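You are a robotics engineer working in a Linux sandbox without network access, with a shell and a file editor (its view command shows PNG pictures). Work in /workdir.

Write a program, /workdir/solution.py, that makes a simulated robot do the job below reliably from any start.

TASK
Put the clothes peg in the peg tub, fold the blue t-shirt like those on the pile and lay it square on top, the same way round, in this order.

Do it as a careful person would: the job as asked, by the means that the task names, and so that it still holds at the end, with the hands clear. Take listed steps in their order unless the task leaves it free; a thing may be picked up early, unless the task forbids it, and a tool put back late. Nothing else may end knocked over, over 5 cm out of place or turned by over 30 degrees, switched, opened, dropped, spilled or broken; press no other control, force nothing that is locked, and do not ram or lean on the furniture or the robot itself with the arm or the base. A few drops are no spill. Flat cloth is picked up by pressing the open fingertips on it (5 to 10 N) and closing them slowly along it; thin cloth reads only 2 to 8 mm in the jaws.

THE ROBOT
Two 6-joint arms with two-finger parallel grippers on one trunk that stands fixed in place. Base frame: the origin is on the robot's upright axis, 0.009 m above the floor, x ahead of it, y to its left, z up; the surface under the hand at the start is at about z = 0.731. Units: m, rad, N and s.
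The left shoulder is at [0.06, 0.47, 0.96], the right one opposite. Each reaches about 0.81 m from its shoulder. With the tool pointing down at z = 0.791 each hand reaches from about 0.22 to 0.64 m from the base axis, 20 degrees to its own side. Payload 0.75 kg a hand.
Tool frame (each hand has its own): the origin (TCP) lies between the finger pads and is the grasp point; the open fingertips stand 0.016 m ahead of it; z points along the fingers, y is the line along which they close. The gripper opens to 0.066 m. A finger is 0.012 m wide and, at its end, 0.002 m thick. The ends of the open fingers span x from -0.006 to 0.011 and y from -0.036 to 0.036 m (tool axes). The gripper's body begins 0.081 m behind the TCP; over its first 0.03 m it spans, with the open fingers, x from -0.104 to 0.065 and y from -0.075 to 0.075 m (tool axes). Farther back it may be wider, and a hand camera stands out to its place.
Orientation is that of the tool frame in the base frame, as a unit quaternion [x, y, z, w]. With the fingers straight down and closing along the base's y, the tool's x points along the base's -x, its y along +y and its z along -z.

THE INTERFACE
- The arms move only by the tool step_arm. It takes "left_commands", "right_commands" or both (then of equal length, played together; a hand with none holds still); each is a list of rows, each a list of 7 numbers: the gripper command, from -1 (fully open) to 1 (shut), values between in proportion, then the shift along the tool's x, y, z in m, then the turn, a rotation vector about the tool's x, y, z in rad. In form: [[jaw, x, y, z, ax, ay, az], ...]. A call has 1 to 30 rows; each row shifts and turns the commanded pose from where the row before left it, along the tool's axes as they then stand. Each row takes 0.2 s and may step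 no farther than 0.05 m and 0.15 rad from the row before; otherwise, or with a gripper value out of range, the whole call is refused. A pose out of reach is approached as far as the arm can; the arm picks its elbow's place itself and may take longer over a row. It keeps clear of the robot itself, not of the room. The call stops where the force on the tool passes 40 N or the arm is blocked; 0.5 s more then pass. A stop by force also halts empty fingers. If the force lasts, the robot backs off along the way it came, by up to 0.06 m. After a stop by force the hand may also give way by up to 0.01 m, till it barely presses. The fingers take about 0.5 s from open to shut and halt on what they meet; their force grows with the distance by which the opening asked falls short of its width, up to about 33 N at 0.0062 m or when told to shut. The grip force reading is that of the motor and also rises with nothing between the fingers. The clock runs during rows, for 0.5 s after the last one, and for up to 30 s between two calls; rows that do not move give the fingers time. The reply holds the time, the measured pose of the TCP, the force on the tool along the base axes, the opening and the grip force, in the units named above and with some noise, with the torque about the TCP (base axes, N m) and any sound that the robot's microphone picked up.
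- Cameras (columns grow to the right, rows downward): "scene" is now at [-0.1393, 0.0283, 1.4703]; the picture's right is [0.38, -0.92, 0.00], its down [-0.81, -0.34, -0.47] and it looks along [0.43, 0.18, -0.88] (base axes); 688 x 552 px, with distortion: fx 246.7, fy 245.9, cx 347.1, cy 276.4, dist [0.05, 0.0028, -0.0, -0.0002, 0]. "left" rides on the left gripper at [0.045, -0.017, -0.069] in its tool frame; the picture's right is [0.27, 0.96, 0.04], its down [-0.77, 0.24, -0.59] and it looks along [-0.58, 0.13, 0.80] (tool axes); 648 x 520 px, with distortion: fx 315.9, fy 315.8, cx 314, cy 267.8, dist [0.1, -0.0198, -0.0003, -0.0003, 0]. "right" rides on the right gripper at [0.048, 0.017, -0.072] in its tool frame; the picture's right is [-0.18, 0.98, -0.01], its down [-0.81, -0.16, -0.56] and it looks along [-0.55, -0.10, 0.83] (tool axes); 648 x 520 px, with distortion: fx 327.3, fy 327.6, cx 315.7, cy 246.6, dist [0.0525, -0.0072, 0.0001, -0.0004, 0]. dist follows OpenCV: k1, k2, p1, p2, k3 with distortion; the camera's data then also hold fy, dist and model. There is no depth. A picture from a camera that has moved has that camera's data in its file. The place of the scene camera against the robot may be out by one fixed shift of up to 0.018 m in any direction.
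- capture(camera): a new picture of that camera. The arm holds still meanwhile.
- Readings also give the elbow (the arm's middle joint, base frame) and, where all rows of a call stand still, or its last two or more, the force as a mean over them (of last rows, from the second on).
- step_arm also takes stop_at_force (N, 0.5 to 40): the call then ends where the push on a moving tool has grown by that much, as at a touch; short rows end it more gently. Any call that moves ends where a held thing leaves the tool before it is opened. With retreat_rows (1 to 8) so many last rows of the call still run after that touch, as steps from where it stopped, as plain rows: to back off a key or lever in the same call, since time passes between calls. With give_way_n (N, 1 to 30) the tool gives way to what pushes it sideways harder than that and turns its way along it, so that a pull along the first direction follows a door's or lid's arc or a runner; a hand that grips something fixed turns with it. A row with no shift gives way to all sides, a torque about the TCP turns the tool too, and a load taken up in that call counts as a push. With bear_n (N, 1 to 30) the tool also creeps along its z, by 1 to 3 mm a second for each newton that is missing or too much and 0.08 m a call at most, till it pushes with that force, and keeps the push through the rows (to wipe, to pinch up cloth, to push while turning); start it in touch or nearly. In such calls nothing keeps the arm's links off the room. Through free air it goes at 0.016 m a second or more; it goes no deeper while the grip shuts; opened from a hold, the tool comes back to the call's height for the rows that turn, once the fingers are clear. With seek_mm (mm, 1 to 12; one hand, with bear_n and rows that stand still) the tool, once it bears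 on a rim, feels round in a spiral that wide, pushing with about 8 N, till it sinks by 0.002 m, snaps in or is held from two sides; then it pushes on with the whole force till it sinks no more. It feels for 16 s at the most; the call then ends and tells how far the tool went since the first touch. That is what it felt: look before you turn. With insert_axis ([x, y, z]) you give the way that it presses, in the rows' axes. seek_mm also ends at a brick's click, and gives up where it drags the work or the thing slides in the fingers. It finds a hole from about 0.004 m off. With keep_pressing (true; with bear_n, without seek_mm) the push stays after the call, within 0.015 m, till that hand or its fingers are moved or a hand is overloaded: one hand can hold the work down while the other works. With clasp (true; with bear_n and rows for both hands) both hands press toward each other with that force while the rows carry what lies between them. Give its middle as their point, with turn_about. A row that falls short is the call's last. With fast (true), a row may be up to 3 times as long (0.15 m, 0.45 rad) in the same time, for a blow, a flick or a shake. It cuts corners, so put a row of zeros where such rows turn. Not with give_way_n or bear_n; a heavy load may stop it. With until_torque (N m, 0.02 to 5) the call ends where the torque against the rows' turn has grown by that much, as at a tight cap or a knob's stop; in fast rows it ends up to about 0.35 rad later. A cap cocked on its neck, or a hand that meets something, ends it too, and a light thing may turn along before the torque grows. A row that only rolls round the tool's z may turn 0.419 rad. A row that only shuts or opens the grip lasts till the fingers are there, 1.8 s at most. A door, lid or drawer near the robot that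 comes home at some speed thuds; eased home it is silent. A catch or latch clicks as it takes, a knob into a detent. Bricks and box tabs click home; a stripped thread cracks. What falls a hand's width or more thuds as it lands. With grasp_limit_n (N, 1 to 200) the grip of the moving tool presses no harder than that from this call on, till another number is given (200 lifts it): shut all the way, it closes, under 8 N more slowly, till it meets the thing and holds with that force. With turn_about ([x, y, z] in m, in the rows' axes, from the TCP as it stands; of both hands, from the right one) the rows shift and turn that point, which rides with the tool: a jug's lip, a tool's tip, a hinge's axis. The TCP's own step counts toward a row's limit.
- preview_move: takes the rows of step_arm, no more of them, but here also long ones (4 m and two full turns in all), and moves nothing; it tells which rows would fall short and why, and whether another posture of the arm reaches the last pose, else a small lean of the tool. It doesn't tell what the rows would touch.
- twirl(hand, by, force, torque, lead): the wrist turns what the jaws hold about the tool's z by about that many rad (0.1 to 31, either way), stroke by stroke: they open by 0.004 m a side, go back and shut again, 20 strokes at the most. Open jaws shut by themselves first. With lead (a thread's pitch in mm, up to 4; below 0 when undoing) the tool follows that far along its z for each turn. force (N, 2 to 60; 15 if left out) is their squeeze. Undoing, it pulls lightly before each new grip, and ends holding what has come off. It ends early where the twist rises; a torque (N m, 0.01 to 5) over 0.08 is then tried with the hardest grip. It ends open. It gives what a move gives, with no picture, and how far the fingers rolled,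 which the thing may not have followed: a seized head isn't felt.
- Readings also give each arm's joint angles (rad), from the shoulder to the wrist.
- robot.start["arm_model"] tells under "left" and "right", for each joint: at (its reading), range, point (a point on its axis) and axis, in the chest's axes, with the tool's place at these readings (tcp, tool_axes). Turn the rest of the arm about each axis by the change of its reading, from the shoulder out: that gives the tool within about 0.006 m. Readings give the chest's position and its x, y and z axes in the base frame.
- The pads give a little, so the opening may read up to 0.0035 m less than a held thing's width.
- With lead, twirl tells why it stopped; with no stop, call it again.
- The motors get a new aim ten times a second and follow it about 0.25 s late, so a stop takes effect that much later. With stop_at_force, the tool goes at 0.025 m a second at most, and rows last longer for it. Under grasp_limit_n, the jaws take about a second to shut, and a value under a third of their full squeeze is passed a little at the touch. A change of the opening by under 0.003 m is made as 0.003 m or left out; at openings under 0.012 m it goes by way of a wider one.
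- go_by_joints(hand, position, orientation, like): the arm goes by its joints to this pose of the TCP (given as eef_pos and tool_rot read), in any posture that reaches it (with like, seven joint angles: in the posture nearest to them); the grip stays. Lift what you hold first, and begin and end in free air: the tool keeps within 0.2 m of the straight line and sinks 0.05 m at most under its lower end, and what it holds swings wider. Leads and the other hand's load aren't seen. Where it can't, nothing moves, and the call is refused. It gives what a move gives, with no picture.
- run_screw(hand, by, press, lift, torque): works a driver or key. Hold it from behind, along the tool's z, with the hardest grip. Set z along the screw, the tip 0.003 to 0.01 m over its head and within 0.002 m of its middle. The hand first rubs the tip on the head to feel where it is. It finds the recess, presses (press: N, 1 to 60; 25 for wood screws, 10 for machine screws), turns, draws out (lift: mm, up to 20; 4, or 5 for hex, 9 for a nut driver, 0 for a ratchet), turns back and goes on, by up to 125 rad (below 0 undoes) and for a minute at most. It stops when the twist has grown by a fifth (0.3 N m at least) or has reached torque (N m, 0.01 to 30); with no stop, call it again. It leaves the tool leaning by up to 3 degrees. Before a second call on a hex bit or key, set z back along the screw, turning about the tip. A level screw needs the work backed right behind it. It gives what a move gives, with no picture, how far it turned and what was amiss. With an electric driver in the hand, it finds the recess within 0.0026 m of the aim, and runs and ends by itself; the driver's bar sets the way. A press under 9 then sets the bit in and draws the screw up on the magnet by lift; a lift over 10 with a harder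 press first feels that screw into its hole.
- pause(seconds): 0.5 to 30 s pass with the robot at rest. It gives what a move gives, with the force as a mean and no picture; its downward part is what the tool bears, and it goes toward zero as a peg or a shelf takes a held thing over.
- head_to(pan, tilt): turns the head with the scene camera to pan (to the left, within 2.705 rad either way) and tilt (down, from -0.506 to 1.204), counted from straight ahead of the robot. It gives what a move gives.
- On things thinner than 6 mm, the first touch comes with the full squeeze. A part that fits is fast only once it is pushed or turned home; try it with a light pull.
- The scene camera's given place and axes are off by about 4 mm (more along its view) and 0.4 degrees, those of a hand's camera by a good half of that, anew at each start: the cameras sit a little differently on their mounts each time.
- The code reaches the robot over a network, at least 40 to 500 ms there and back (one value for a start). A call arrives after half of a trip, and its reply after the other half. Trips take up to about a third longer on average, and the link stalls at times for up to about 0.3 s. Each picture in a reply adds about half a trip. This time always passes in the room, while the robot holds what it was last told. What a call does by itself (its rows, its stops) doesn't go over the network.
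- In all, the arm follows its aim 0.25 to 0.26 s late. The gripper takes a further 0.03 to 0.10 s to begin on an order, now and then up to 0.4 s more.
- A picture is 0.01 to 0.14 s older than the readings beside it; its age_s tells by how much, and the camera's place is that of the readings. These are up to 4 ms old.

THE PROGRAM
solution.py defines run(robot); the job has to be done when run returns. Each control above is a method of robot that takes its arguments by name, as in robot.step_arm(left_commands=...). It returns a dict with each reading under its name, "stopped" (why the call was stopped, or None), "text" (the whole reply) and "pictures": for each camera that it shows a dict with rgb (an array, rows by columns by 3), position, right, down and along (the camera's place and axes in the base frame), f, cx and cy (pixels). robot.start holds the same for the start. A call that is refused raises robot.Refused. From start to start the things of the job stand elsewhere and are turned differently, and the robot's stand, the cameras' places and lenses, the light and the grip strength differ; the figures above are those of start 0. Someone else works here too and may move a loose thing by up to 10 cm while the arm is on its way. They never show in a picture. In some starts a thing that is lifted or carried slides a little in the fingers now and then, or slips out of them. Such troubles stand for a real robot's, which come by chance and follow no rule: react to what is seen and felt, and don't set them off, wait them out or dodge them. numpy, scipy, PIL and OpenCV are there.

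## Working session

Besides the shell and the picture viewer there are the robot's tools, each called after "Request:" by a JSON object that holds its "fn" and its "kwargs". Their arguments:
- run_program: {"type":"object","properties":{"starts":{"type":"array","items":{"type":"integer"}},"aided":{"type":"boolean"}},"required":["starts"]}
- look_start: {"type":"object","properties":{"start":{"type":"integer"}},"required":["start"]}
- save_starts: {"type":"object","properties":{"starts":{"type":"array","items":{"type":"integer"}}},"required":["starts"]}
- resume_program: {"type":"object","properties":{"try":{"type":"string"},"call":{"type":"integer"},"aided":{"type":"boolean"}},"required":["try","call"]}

Start 0 reads:
time_s: 0.0
left_eef_pos: [0.4423, 0.381, 1.0418]
left_tool_rot: [0.001, 1.0, 0.003, -0.011]
left_ft_force: [-0.1, 0.9, -0.4]
left_moment: [0.0, 0.0, 0.02]
left_gripper_width: 0.066
left_grip_force: 0.0
left_joint angles: [0.23, 0.126, 0.0, 1.475, -0.002, 1.564, 0.229]
left_elbow: [0.154, 0.4482, 1.2501]
right_eef_pos: [0.3475, -0.0538, 0.9557]
right_tool_rot: [-0.003, 1.0, -0.01, -0.007]
right_ft_force: [0.5, 0.6, -0.1]
right_moment: [0.0, -0.02, 0.0]
right_gripper_width: 0.066
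right_grip_force: 0.0
right_joint angles: [0.967, 0.569, 0.0, 1.086, 0.0, 1.511, 0.96]
right_elbow: [0.1802, -0.296, 1.1811]
chest position: [0.0001, -0.0, 0.9599]
chest axes: [[1.0, -0.0002, 0.0], [0.0002, 1.0, 0.0], [0.0, 0.0, 1.0]]
head pan, tilt: [0.394, 1.082]
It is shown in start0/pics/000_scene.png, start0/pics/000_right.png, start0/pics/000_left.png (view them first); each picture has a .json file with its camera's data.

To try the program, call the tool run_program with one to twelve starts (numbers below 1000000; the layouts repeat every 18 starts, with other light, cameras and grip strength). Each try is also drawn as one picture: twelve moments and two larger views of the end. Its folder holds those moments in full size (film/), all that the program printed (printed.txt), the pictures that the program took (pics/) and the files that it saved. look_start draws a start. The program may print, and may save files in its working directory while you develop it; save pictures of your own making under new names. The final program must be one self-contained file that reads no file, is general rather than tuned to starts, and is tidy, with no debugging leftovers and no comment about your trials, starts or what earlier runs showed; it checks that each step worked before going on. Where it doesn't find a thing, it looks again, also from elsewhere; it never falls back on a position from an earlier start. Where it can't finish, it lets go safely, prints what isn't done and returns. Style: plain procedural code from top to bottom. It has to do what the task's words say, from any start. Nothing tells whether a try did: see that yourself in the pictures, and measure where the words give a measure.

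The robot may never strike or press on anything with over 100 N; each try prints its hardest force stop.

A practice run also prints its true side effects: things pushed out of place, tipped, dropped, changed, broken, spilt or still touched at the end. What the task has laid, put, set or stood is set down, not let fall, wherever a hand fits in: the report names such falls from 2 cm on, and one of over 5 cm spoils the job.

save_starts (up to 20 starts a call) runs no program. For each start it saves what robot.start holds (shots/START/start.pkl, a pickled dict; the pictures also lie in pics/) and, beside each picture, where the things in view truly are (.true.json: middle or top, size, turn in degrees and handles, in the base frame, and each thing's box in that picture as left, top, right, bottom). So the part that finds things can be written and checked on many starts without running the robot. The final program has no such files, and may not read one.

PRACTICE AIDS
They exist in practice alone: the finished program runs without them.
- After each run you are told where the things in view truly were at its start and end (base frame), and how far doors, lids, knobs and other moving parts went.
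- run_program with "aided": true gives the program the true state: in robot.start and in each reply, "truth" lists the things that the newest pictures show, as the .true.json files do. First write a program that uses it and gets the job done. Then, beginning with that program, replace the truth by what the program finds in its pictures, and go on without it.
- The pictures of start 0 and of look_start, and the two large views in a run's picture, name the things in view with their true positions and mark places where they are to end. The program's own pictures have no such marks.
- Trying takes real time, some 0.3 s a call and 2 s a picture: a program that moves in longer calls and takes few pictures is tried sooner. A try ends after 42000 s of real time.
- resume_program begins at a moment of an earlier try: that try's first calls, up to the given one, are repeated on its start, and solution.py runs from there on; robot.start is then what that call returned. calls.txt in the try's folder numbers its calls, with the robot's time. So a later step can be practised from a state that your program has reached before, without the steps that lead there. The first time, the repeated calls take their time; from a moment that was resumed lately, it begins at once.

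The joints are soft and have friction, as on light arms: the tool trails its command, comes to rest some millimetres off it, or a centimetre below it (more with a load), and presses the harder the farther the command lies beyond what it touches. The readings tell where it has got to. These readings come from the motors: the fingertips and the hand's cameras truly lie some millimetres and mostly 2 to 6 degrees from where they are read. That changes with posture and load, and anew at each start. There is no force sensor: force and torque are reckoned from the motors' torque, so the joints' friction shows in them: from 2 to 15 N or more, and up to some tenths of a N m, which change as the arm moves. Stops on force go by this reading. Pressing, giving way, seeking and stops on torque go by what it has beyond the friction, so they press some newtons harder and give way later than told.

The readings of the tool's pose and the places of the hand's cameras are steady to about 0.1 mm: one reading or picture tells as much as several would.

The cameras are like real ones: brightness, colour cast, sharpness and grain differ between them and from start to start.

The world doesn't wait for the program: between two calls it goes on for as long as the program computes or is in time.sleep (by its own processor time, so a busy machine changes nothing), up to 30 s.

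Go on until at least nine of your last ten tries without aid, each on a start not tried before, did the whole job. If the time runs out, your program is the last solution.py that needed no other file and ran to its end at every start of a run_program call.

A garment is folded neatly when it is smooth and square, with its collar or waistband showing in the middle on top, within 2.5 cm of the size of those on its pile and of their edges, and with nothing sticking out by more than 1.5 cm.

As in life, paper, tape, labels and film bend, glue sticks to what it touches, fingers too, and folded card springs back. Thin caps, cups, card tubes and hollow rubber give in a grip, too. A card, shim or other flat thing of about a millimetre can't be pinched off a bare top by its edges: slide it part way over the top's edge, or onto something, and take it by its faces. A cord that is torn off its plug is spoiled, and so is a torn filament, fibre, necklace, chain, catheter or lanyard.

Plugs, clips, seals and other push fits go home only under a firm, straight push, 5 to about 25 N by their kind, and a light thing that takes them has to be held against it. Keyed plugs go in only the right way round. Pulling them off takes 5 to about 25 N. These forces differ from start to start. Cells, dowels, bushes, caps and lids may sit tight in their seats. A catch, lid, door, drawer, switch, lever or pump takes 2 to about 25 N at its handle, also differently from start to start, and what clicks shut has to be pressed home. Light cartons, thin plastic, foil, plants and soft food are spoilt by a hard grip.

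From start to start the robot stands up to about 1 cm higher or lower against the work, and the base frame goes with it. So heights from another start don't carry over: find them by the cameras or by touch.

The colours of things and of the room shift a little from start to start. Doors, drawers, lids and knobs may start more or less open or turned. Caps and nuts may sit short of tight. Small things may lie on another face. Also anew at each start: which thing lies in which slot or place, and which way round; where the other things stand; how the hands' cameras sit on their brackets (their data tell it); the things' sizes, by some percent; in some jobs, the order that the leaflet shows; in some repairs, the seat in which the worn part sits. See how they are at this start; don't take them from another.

```bash
cd /workdir; ls -laR . | head -50; cat start0/pics/*.json; nproc; free -g; python3 -c "import cv2, scipy, numpy; print(cv2.__version__, scipy.__version__, numpy.__version__)"
```

```text
.:
total 16
drwxr-xr-x  4 agent agent 4096 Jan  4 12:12 .
drwxr-xr-x 22 root  root  4096 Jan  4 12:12 ..
drwxr-xr-x  2 agent agent 4096 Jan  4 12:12 pics
drwxr-xr-x  3 agent agent 4096 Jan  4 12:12 start0

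./pics:
total 8
drwxr-xr-x 2 agent agent 4096 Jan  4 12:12 .
drwxr-xr-x 4 agent agent 4096 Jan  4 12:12 ..

./start0:
total 12
drwxr-xr-x 3 agent agent 4096 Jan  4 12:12 .
drwxr-xr-x 4 agent agent 4096 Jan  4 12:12 ..
drwxr-xr-x 2 agent agent 4096 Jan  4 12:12 pics

./start0/pics:
total 1292
drwxr-xr-x 2 agent agent   4096 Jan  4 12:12 .
drwxr-xr-x 3 agent agent   4096 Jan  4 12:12 ..
-rw-r--r-- 1 agent agent    275 Jan  1  1970 000_left.json
-rw-r--r-- 1 agent agent 471871 Jan  1  1970 000_left.png
-rw-r--r-- 1 agent agent    278 Jan  1  1970 000_right.json
-rw-r--r-- 1 agent agent 370318 Jan  1  1970 000_right.png
-rw-r--r-- 1 agent agent    270 Jan  1  1970 000_scene.json
-rw-r--r-- 1 agent agent 450858 Jan  1  1970 000_scene.png
{"position": [0.3985, 0.3634, 1.1108], "right": [-0.2669, 0.9633, -0.0273], "down": [0.7814, 0.2328, 0.579], "along": [0.5641, 0.1332, -0.8149], "f": 315.9, "cx": 314.0, "cy": 267.8, "fy": 315.8, "dist": [0.1, -0.0198, -0.0003, -0.0003, 0], "model": "radial", "age_s": 0.023}{"position": [0.3003, -0.0349, 1.0279], "right": [0.18, 0.9836, -0.0157], "down": [0.8194, -0.1411, 0.5556], "along": [0.5442, -0.1129, -0.8313], "f": 327.3, "cx": 315.7, "cy": 246.6, "fy": 327.6, "dist": [0.0525, -0.0072, 0.0001, -0.0004, 0], "model": "radial", "age_s": 0.036}{"position": [-0.1393, 0.0283, 1.4703], "right": [0.3848, -0.923, 0.0], "down": [-0.815, -0.3398, -0.4695], "along": [0.4333, 0.1807, -0.883], "f": 246.7, "cx": 347.1, "cy": 276.4, "fy": 245.9, "dist": [0.05, 0.0028, -0.0, -0.0002, 0], "model": "radial", "age_s": 0.021}2
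               total        used        free      shared  buff/cache   available
Mem:               3           0           3           0           0           3
Swap:              0           0           0
4.12.0 1.16.1 2.3.5
```

View /workdir/start0/pics/000_scene.png

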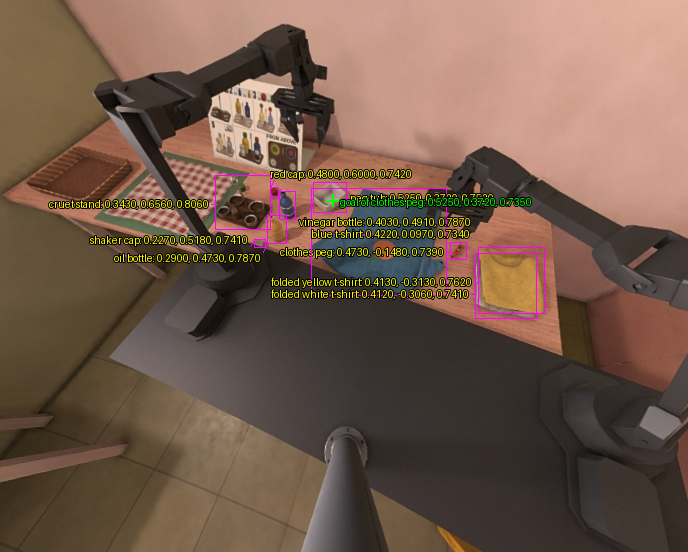

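View /workdir/start0/pics/000_right.png

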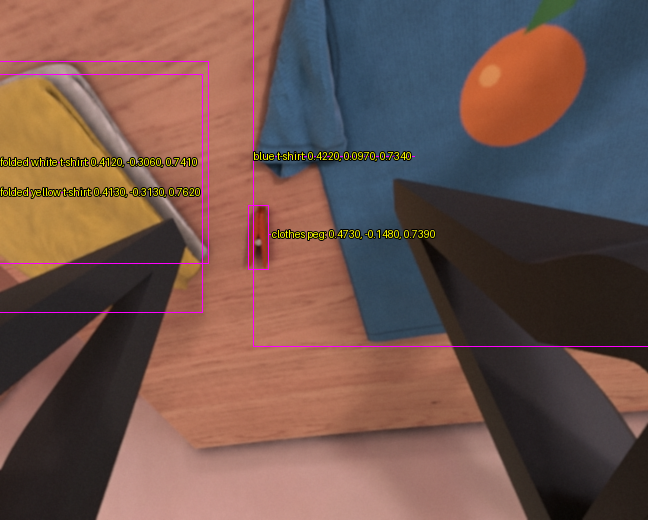

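View /workdir/start0/pics/000_left.png

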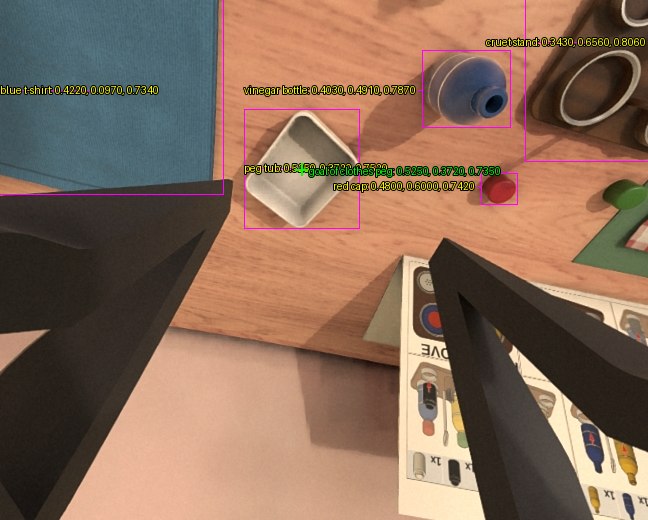

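Request:
{"fn": "save_starts", "kwargs": {"starts": [0,1,2,3,4,5,6,7,8,9,10,11,12,13,14,15,16,17,18,19]}}

```text
shots/0: start.pkl, pics/000_scene.true.json, pics/000_right.true.json, pics/000_left.true.json
shots/1: start.pkl, pics/000_scene.true.json, pics/000_right.true.json, pics/000_left.true.json
shots/2: start.pkl, pics/000_scene.true.json, pics/000_right.true.json, pics/000_left.true.json
shots/3: start.pkl, pics/000_scene.true.json, pics/000_right.true.json, pics/000_left.true.json
shots/4: start.pkl, pics/000_scene.true.json, pics/000_right.true.json, pics/000_left.true.json
shots/5: start.pkl, pics/000_scene.true.json, pics/000_right.true.json, pics/000_left.true.json
shots/6: start.pkl, pics/000_scene.true.json, pics/000_right.true.json, pics/000_left.true.json
shots/7: start.pkl, pics/000_scene.true.json, pics/000_right.true.json, pics/000_left.true.json
shots/8: start.pkl, pics/000_scene.true.json, pics/000_right.true.json, pics/000_left.true.json
shots/9: start.pkl, pics/000_scene.true.json, pics/000_right.true.json, pics/000_left.true.json
shots/10: start.pkl, pics/000_scene.true.json, pics/000_right.true.json, pics/000_left.true.json
shots/11: start.pkl, pics/000_scene.true.json, pics/000_right.true.json, pics/000_left.true.json
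shots/12: start.pkl, pics/000_scene.true.json, pics/000_right.true.json, pics/000_left.true.json
shots/13: start.pkl, pics/000_scene.true.json, pics/000_right.true.json, pics/000_left.true.json
shots/14: start.pkl, pics/000_scene.true.json, pics/000_right.true.json, pics/000_left.true.json
shots/15: start.pkl, pics/000_scene.true.json, pics/000_right.true.json, pics/000_left.true.json
shots/16: start.pkl, pics/000_scene.true.json, pics/000_right.true.json, pics/000_left.true.json
shots/17: start.pkl, pics/000_scene.true.json, pics/000_right.true.json, pics/000_left.true.json
shots/18: start.pkl, pics/000_scene.true.json, pics/000_right.true.json, pics/000_left.true.json
shots/19: start.pkl, pics/000_scene.true.json, pics/000_right.true.json, pics/000_left.true.json
```

```bash
cd /workdir; ls shots/0 shots/0/pics; cat shots/0/pics/000_scene.true.json; echo; python3 -c "
import pickle
d=pickle.load(open('shots/0/start.pkl','rb'))
for k,v in d.items():
    if k!='pictures': print(k, repr(v))
for k,v in d['pictures'].items():
    print(k,{a:(b if a!='rgb' else b.shape) for a,b in v.items()})
"
```

```text
shots/0:
pics
start.pkl

shots/0/pics:
000_left.json
000_left.png
000_left.true.json
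000_right.json
000_right.png
000_right.true.json
000_scene.json
000_scene.png
000_scene.true.json
{"time_s": 0.0, "things": [{"name": "clothes peg", "centre": [0.473, -0.148, 0.739], "size": [0.07, 0.02, 0.017], "yaw": -20.0, "tilt": 0, "foot_top_z": [0.731, 0.748], "box": [450, 242, 466, 259]}, {"name": "peg tub", "top": [0.525, 0.372, 0.735], "size": [0.073, 0.094], "yaw": -113.0}, {"name": "blue t-shirt", "centre": [0.422, 0.097, 0.734], "corners": [[0.66, -0.057, 0.733], [0.641, 0.274, 0.733], [0.289, 0.337, 0.733], [0.253, -0.037, 0.744]], "top_z": 0.763, "own_corners": [[0.66, -0.057, 0.733], [0.641, 0.274, 0.733], [0.289, 0.337, 0.733], [0.39, -0.059, 0.757]], "lies_open": 1.0, "neck": [0.221, 0.079, 0.733], "box": [311, 188, 446, 295]}, {"name": "vinegar bottle", "centre": [0.403, 0.491, 0.787], "size": [0.049, 0.049, 0.112], "yaw": -99.0, "tilt": 0, "foot_top_z": [0.731, 0.843], "box": [279, 191, 295, 219]}, {"name": "peg tub", "centre": [0.525, 0.372, 0.752], "size": [0.087, 0.108, 0.042], "yaw": -113.0, "tilt": 0, "foot_top_z": [0.731, 0.773], "box": [313, 182, 346, 212]}, {"name": "oil bottle", "centre": [0.29, 0.473, 0.787], "size": [0.049, 0.049, 0.112], "yaw": -74.0, "tilt": 0, "foot_top_z": [0.731, 0.843], "box": [267, 215, 286, 243]}, {"name": "folded yellow t-shirt", "centre": [0.413, -0.313, 0.762], "size": [0.189, 0.229, 0.021], "yaw": -79.0, "tilt": 0, "foot_top_z": [0.752, 0.773], "box": [478, 247, 544, 313]}, {"name": "folded white t-shirt", "centre": [0.412, -0.306, 0.741], "size": [0.189, 0.229, 0.021], "yaw": -82.0, "tilt": 0, "foot_top_z": [0.729, 0.753], "box": [475, 253, 536, 318]}, {"name": "red cap", "centre": [0.48, 0.6, 0.742], "size": [0.029, 0.029, 0.022], "yaw": -106.0, "tilt": 0, "foot_top_z": [0.731, 0.754], "box": [270, 187, 278, 196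]}, {"name": "shaker cap", "centre": [0.227, 0.518, 0.741], "size": [0.034, 0.034, 0.02], "yaw": -61.0, "tilt": 0, "foot_top_z": [0.731, 0.751], "box": [254, 239, 265, 247]}, {"name": "cruet stand", "centre": [0.343, 0.656, 0.806], "size": [0.171, 0.128, 0.149], "yaw": -89.0, "tilt": 0, "foot_top_z": [0.731, 0.881], "box": [215, 175, 270, 229]}]}
stopped None
text 'time_s: 0.0\nleft_eef_pos: [0.4423, 0.381, 1.0418]\nleft_tool_rot: [0.001, 1.0, 0.003, -0.011]\nleft_ft_force: [-0.1, 0.9, -0.4]\nleft_moment: [0.0, 0.0, 0.02]\nleft_gripper_width: 0.066\nleft_grip_force: 0.0\nleft_joint angles: [0.23, 0.126, 0.0, 1.475, -0.002, 1.564, 0.229]\nleft_elbow: [0.154, 0.4482, 1.2501]\nright_eef_pos: [0.3475, -0.0538, 0.9557]\nright_tool_rot: [-0.003, 1.0, -0.01, -0.007]\nright_ft_force: [0.5, 0.6, -0.1]\nright_moment: [0.0, -0.02, 0.0]\nright_gripper_width: 0.066\nright_grip_force: 0.0\nright_joint angles: [0.967, 0.569, 0.0, 1.086, 0.0, 1.511, 0.96]\nright_elbow: [0.1802, -0.296, 1.1811]\nchest position: [0.0001, -0.0, 0.9599]\nchest axes: [[1.0, -0.0002, 0.0], [0.0002, 1.0, 0.0], [0.0, 0.0, 1.0]]\nhead pan, tilt: [0.394, 1.082]'
time_s 0.0
left_eef_pos [0.4423, 0.381, 1.0418]
left_tool_rot [0.001, 1.0, 0.003, -0.011]
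left_ft_force [-0.1, 0.9, -0.4]
left_moment [0.0, 0.0, 0.02]
left_gripper_width 0.066
left_grip_force 0.0
left_joint angles [0.23, 0.126, 0.0, 1.475, -0.002, 1.564, 0.229]
left_elbow [0.154, 0.4482, 1.2501]
right_eef_pos [0.3475, -0.0538, 0.9557]
right_tool_rot [-0.003, 1.0, -0.01, -0.007]
right_ft_force [0.5, 0.6, -0.1]
right_moment [0.0, -0.02, 0.0]
right_gripper_width 0.066
right_grip_force 0.0
right_joint angles [0.967, 0.569, 0.0, 1.086, 0.0, 1.511, 0.96]
right_elbow [0.1802, -0.296, 1.1811]
chest position [0.0001, -0.0, 0.9599]
chest axes [[1.0, -0.0002, 0.0], [0.0002, 1.0, 0.0], [0.0, 0.0, 1.0]]
head pan, tilt [0.394, 1.082]
arm_model {'left': {'at': [0.22969, 0.12566, 0.0, 1.47428, -0.00175, 1.56364, 0.22777], 'range': [[-3.05433, 3.05433], [-1.81514, 1.22173], [0.0, 0.0], [0.03491, 3.10669], [-3.05433, 3.05433], [-1.8326, 2.19911], [-3.05433, 3.05433]], 'point': [[0.06, 0.47, -0.048], [0.06, 0.47, 0.0], [0.06, 0.47, 0.0], [0.1541, 0.448, 0.2902], [0.3488, 0.4025, 0.2844], [0.4461, 0.3798, 0.2815], [0.4439, 0.3804, 0.1767]], 'axis': [[0.0, 0.0, -1.0], [0.2276, 0.9738, 0.0], [0.0, 0.0, 0.0], [0.2276, 0.9738, 0.0], [-0.9733, 0.2275, 0.0291], [0.2276, 0.9737, 0.0017], [0.021, -0.0067, 0.9998]], 'slides': [False, False, False, False, False, False, False], 'tcp': [0.442, 0.3811, 0.0818], 'tool_axes': [[-0.9998, 0.0009, 0.0202], [0.0011, 1.0, 0.0067], [-0.0202, 0.0067, -0.9998]]}, 'right': {'at': [0.96639, 0.56915, 0.0, 1.08577, 0.0, 1.51128, 0.96045], 'range': [[-3.05433, 3.05433], [-1.81514, 1.22173], [0.0, 0.0], [0.03491, 3.10669], [-3.05433, 3.05433], [-1.8326, 2.19911], [-3.05433, 3.05433]], 'point': [[0.06, -0.47, -0.0481], [0.06, -0.47, 0.0], [0.06, -0.47, 0.0], [0.1804, -0.2957, 0.2206], [0.2936, -0.1317, 0.2038], [0.3503, -0.0497, 0.1954], [0.3488, -0.0518, 0.0907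]], 'axis': [[0.0, 0.0, 1.0], [-0.8228, 0.5683, 0.0], [0.0, 0.0, 0.0], [-0.8228, 0.5683, 0.0], [0.5663, 0.8199, -0.084], [-0.8228, 0.5683, 0.0], [-0.014, -0.0203, -0.9997]], 'slides': [False, False, False, False, False, False, False], 'tcp': [0.3475, -0.0537, -0.0043], 'tool_axes': [[-0.9999, -0.005, 0.0133], [-0.0053, 0.9998, -0.0202], [-0.0132, -0.0203, -0.9997]]}}
scene {'position': array([-0.1393,  0.0283,  1.4703]), 'right': array([ 0.3848, -0.923 ,  0.    ]), 'down': array([-0.815 , -0.3398, -0.4695]), 'along': array([ 0.4333,  0.1807, -0.883 ]), 'f': 246.7, 'cx': 347.1, 'cy': 276.4, 'fy': 245.9, 'dist': array([ 0.05  ,  0.0028, -0.    , -0.0002,  0.    ]), 'model': 'radial', 'age_s': 0.021, 'rgb': (552, 688, 3)}
right {'position': array([ 0.3003, -0.0349,  1.0279]), 'right': array([ 0.18  ,  0.9836, -0.0157]), 'down': array([ 0.8194, -0.1411,  0.5556]), 'along': array([ 0.5442, -0.1129, -0.8313]), 'f': 327.3, 'cx': 315.7, 'cy': 246.6, 'fy': 327.6, 'dist': array([ 0.0525, -0.0072,  0.0001, -0.0004,  0.    ]), 'model': 'radial', 'age_s': 0.036, 'rgb': (520, 648, 3)}
left {'position': array([0.3985, 0.3634, 1.1108]), 'right': array([-0.2669,  0.9633, -0.0273]), 'down': array([0.7814, 0.2328, 0.579 ]), 'along': array([ 0.5641,  0.1332, -0.8149]), 'f': 315.9, 'cx': 314.0, 'cy': 267.8, 'fy': 315.8, 'dist': array([ 0.1   , -0.0198, -0.0003, -0.0003,  0.    ]), 'model': 'radial', 'age_s': 0.023, 'rgb': (520, 648, 3)}
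```

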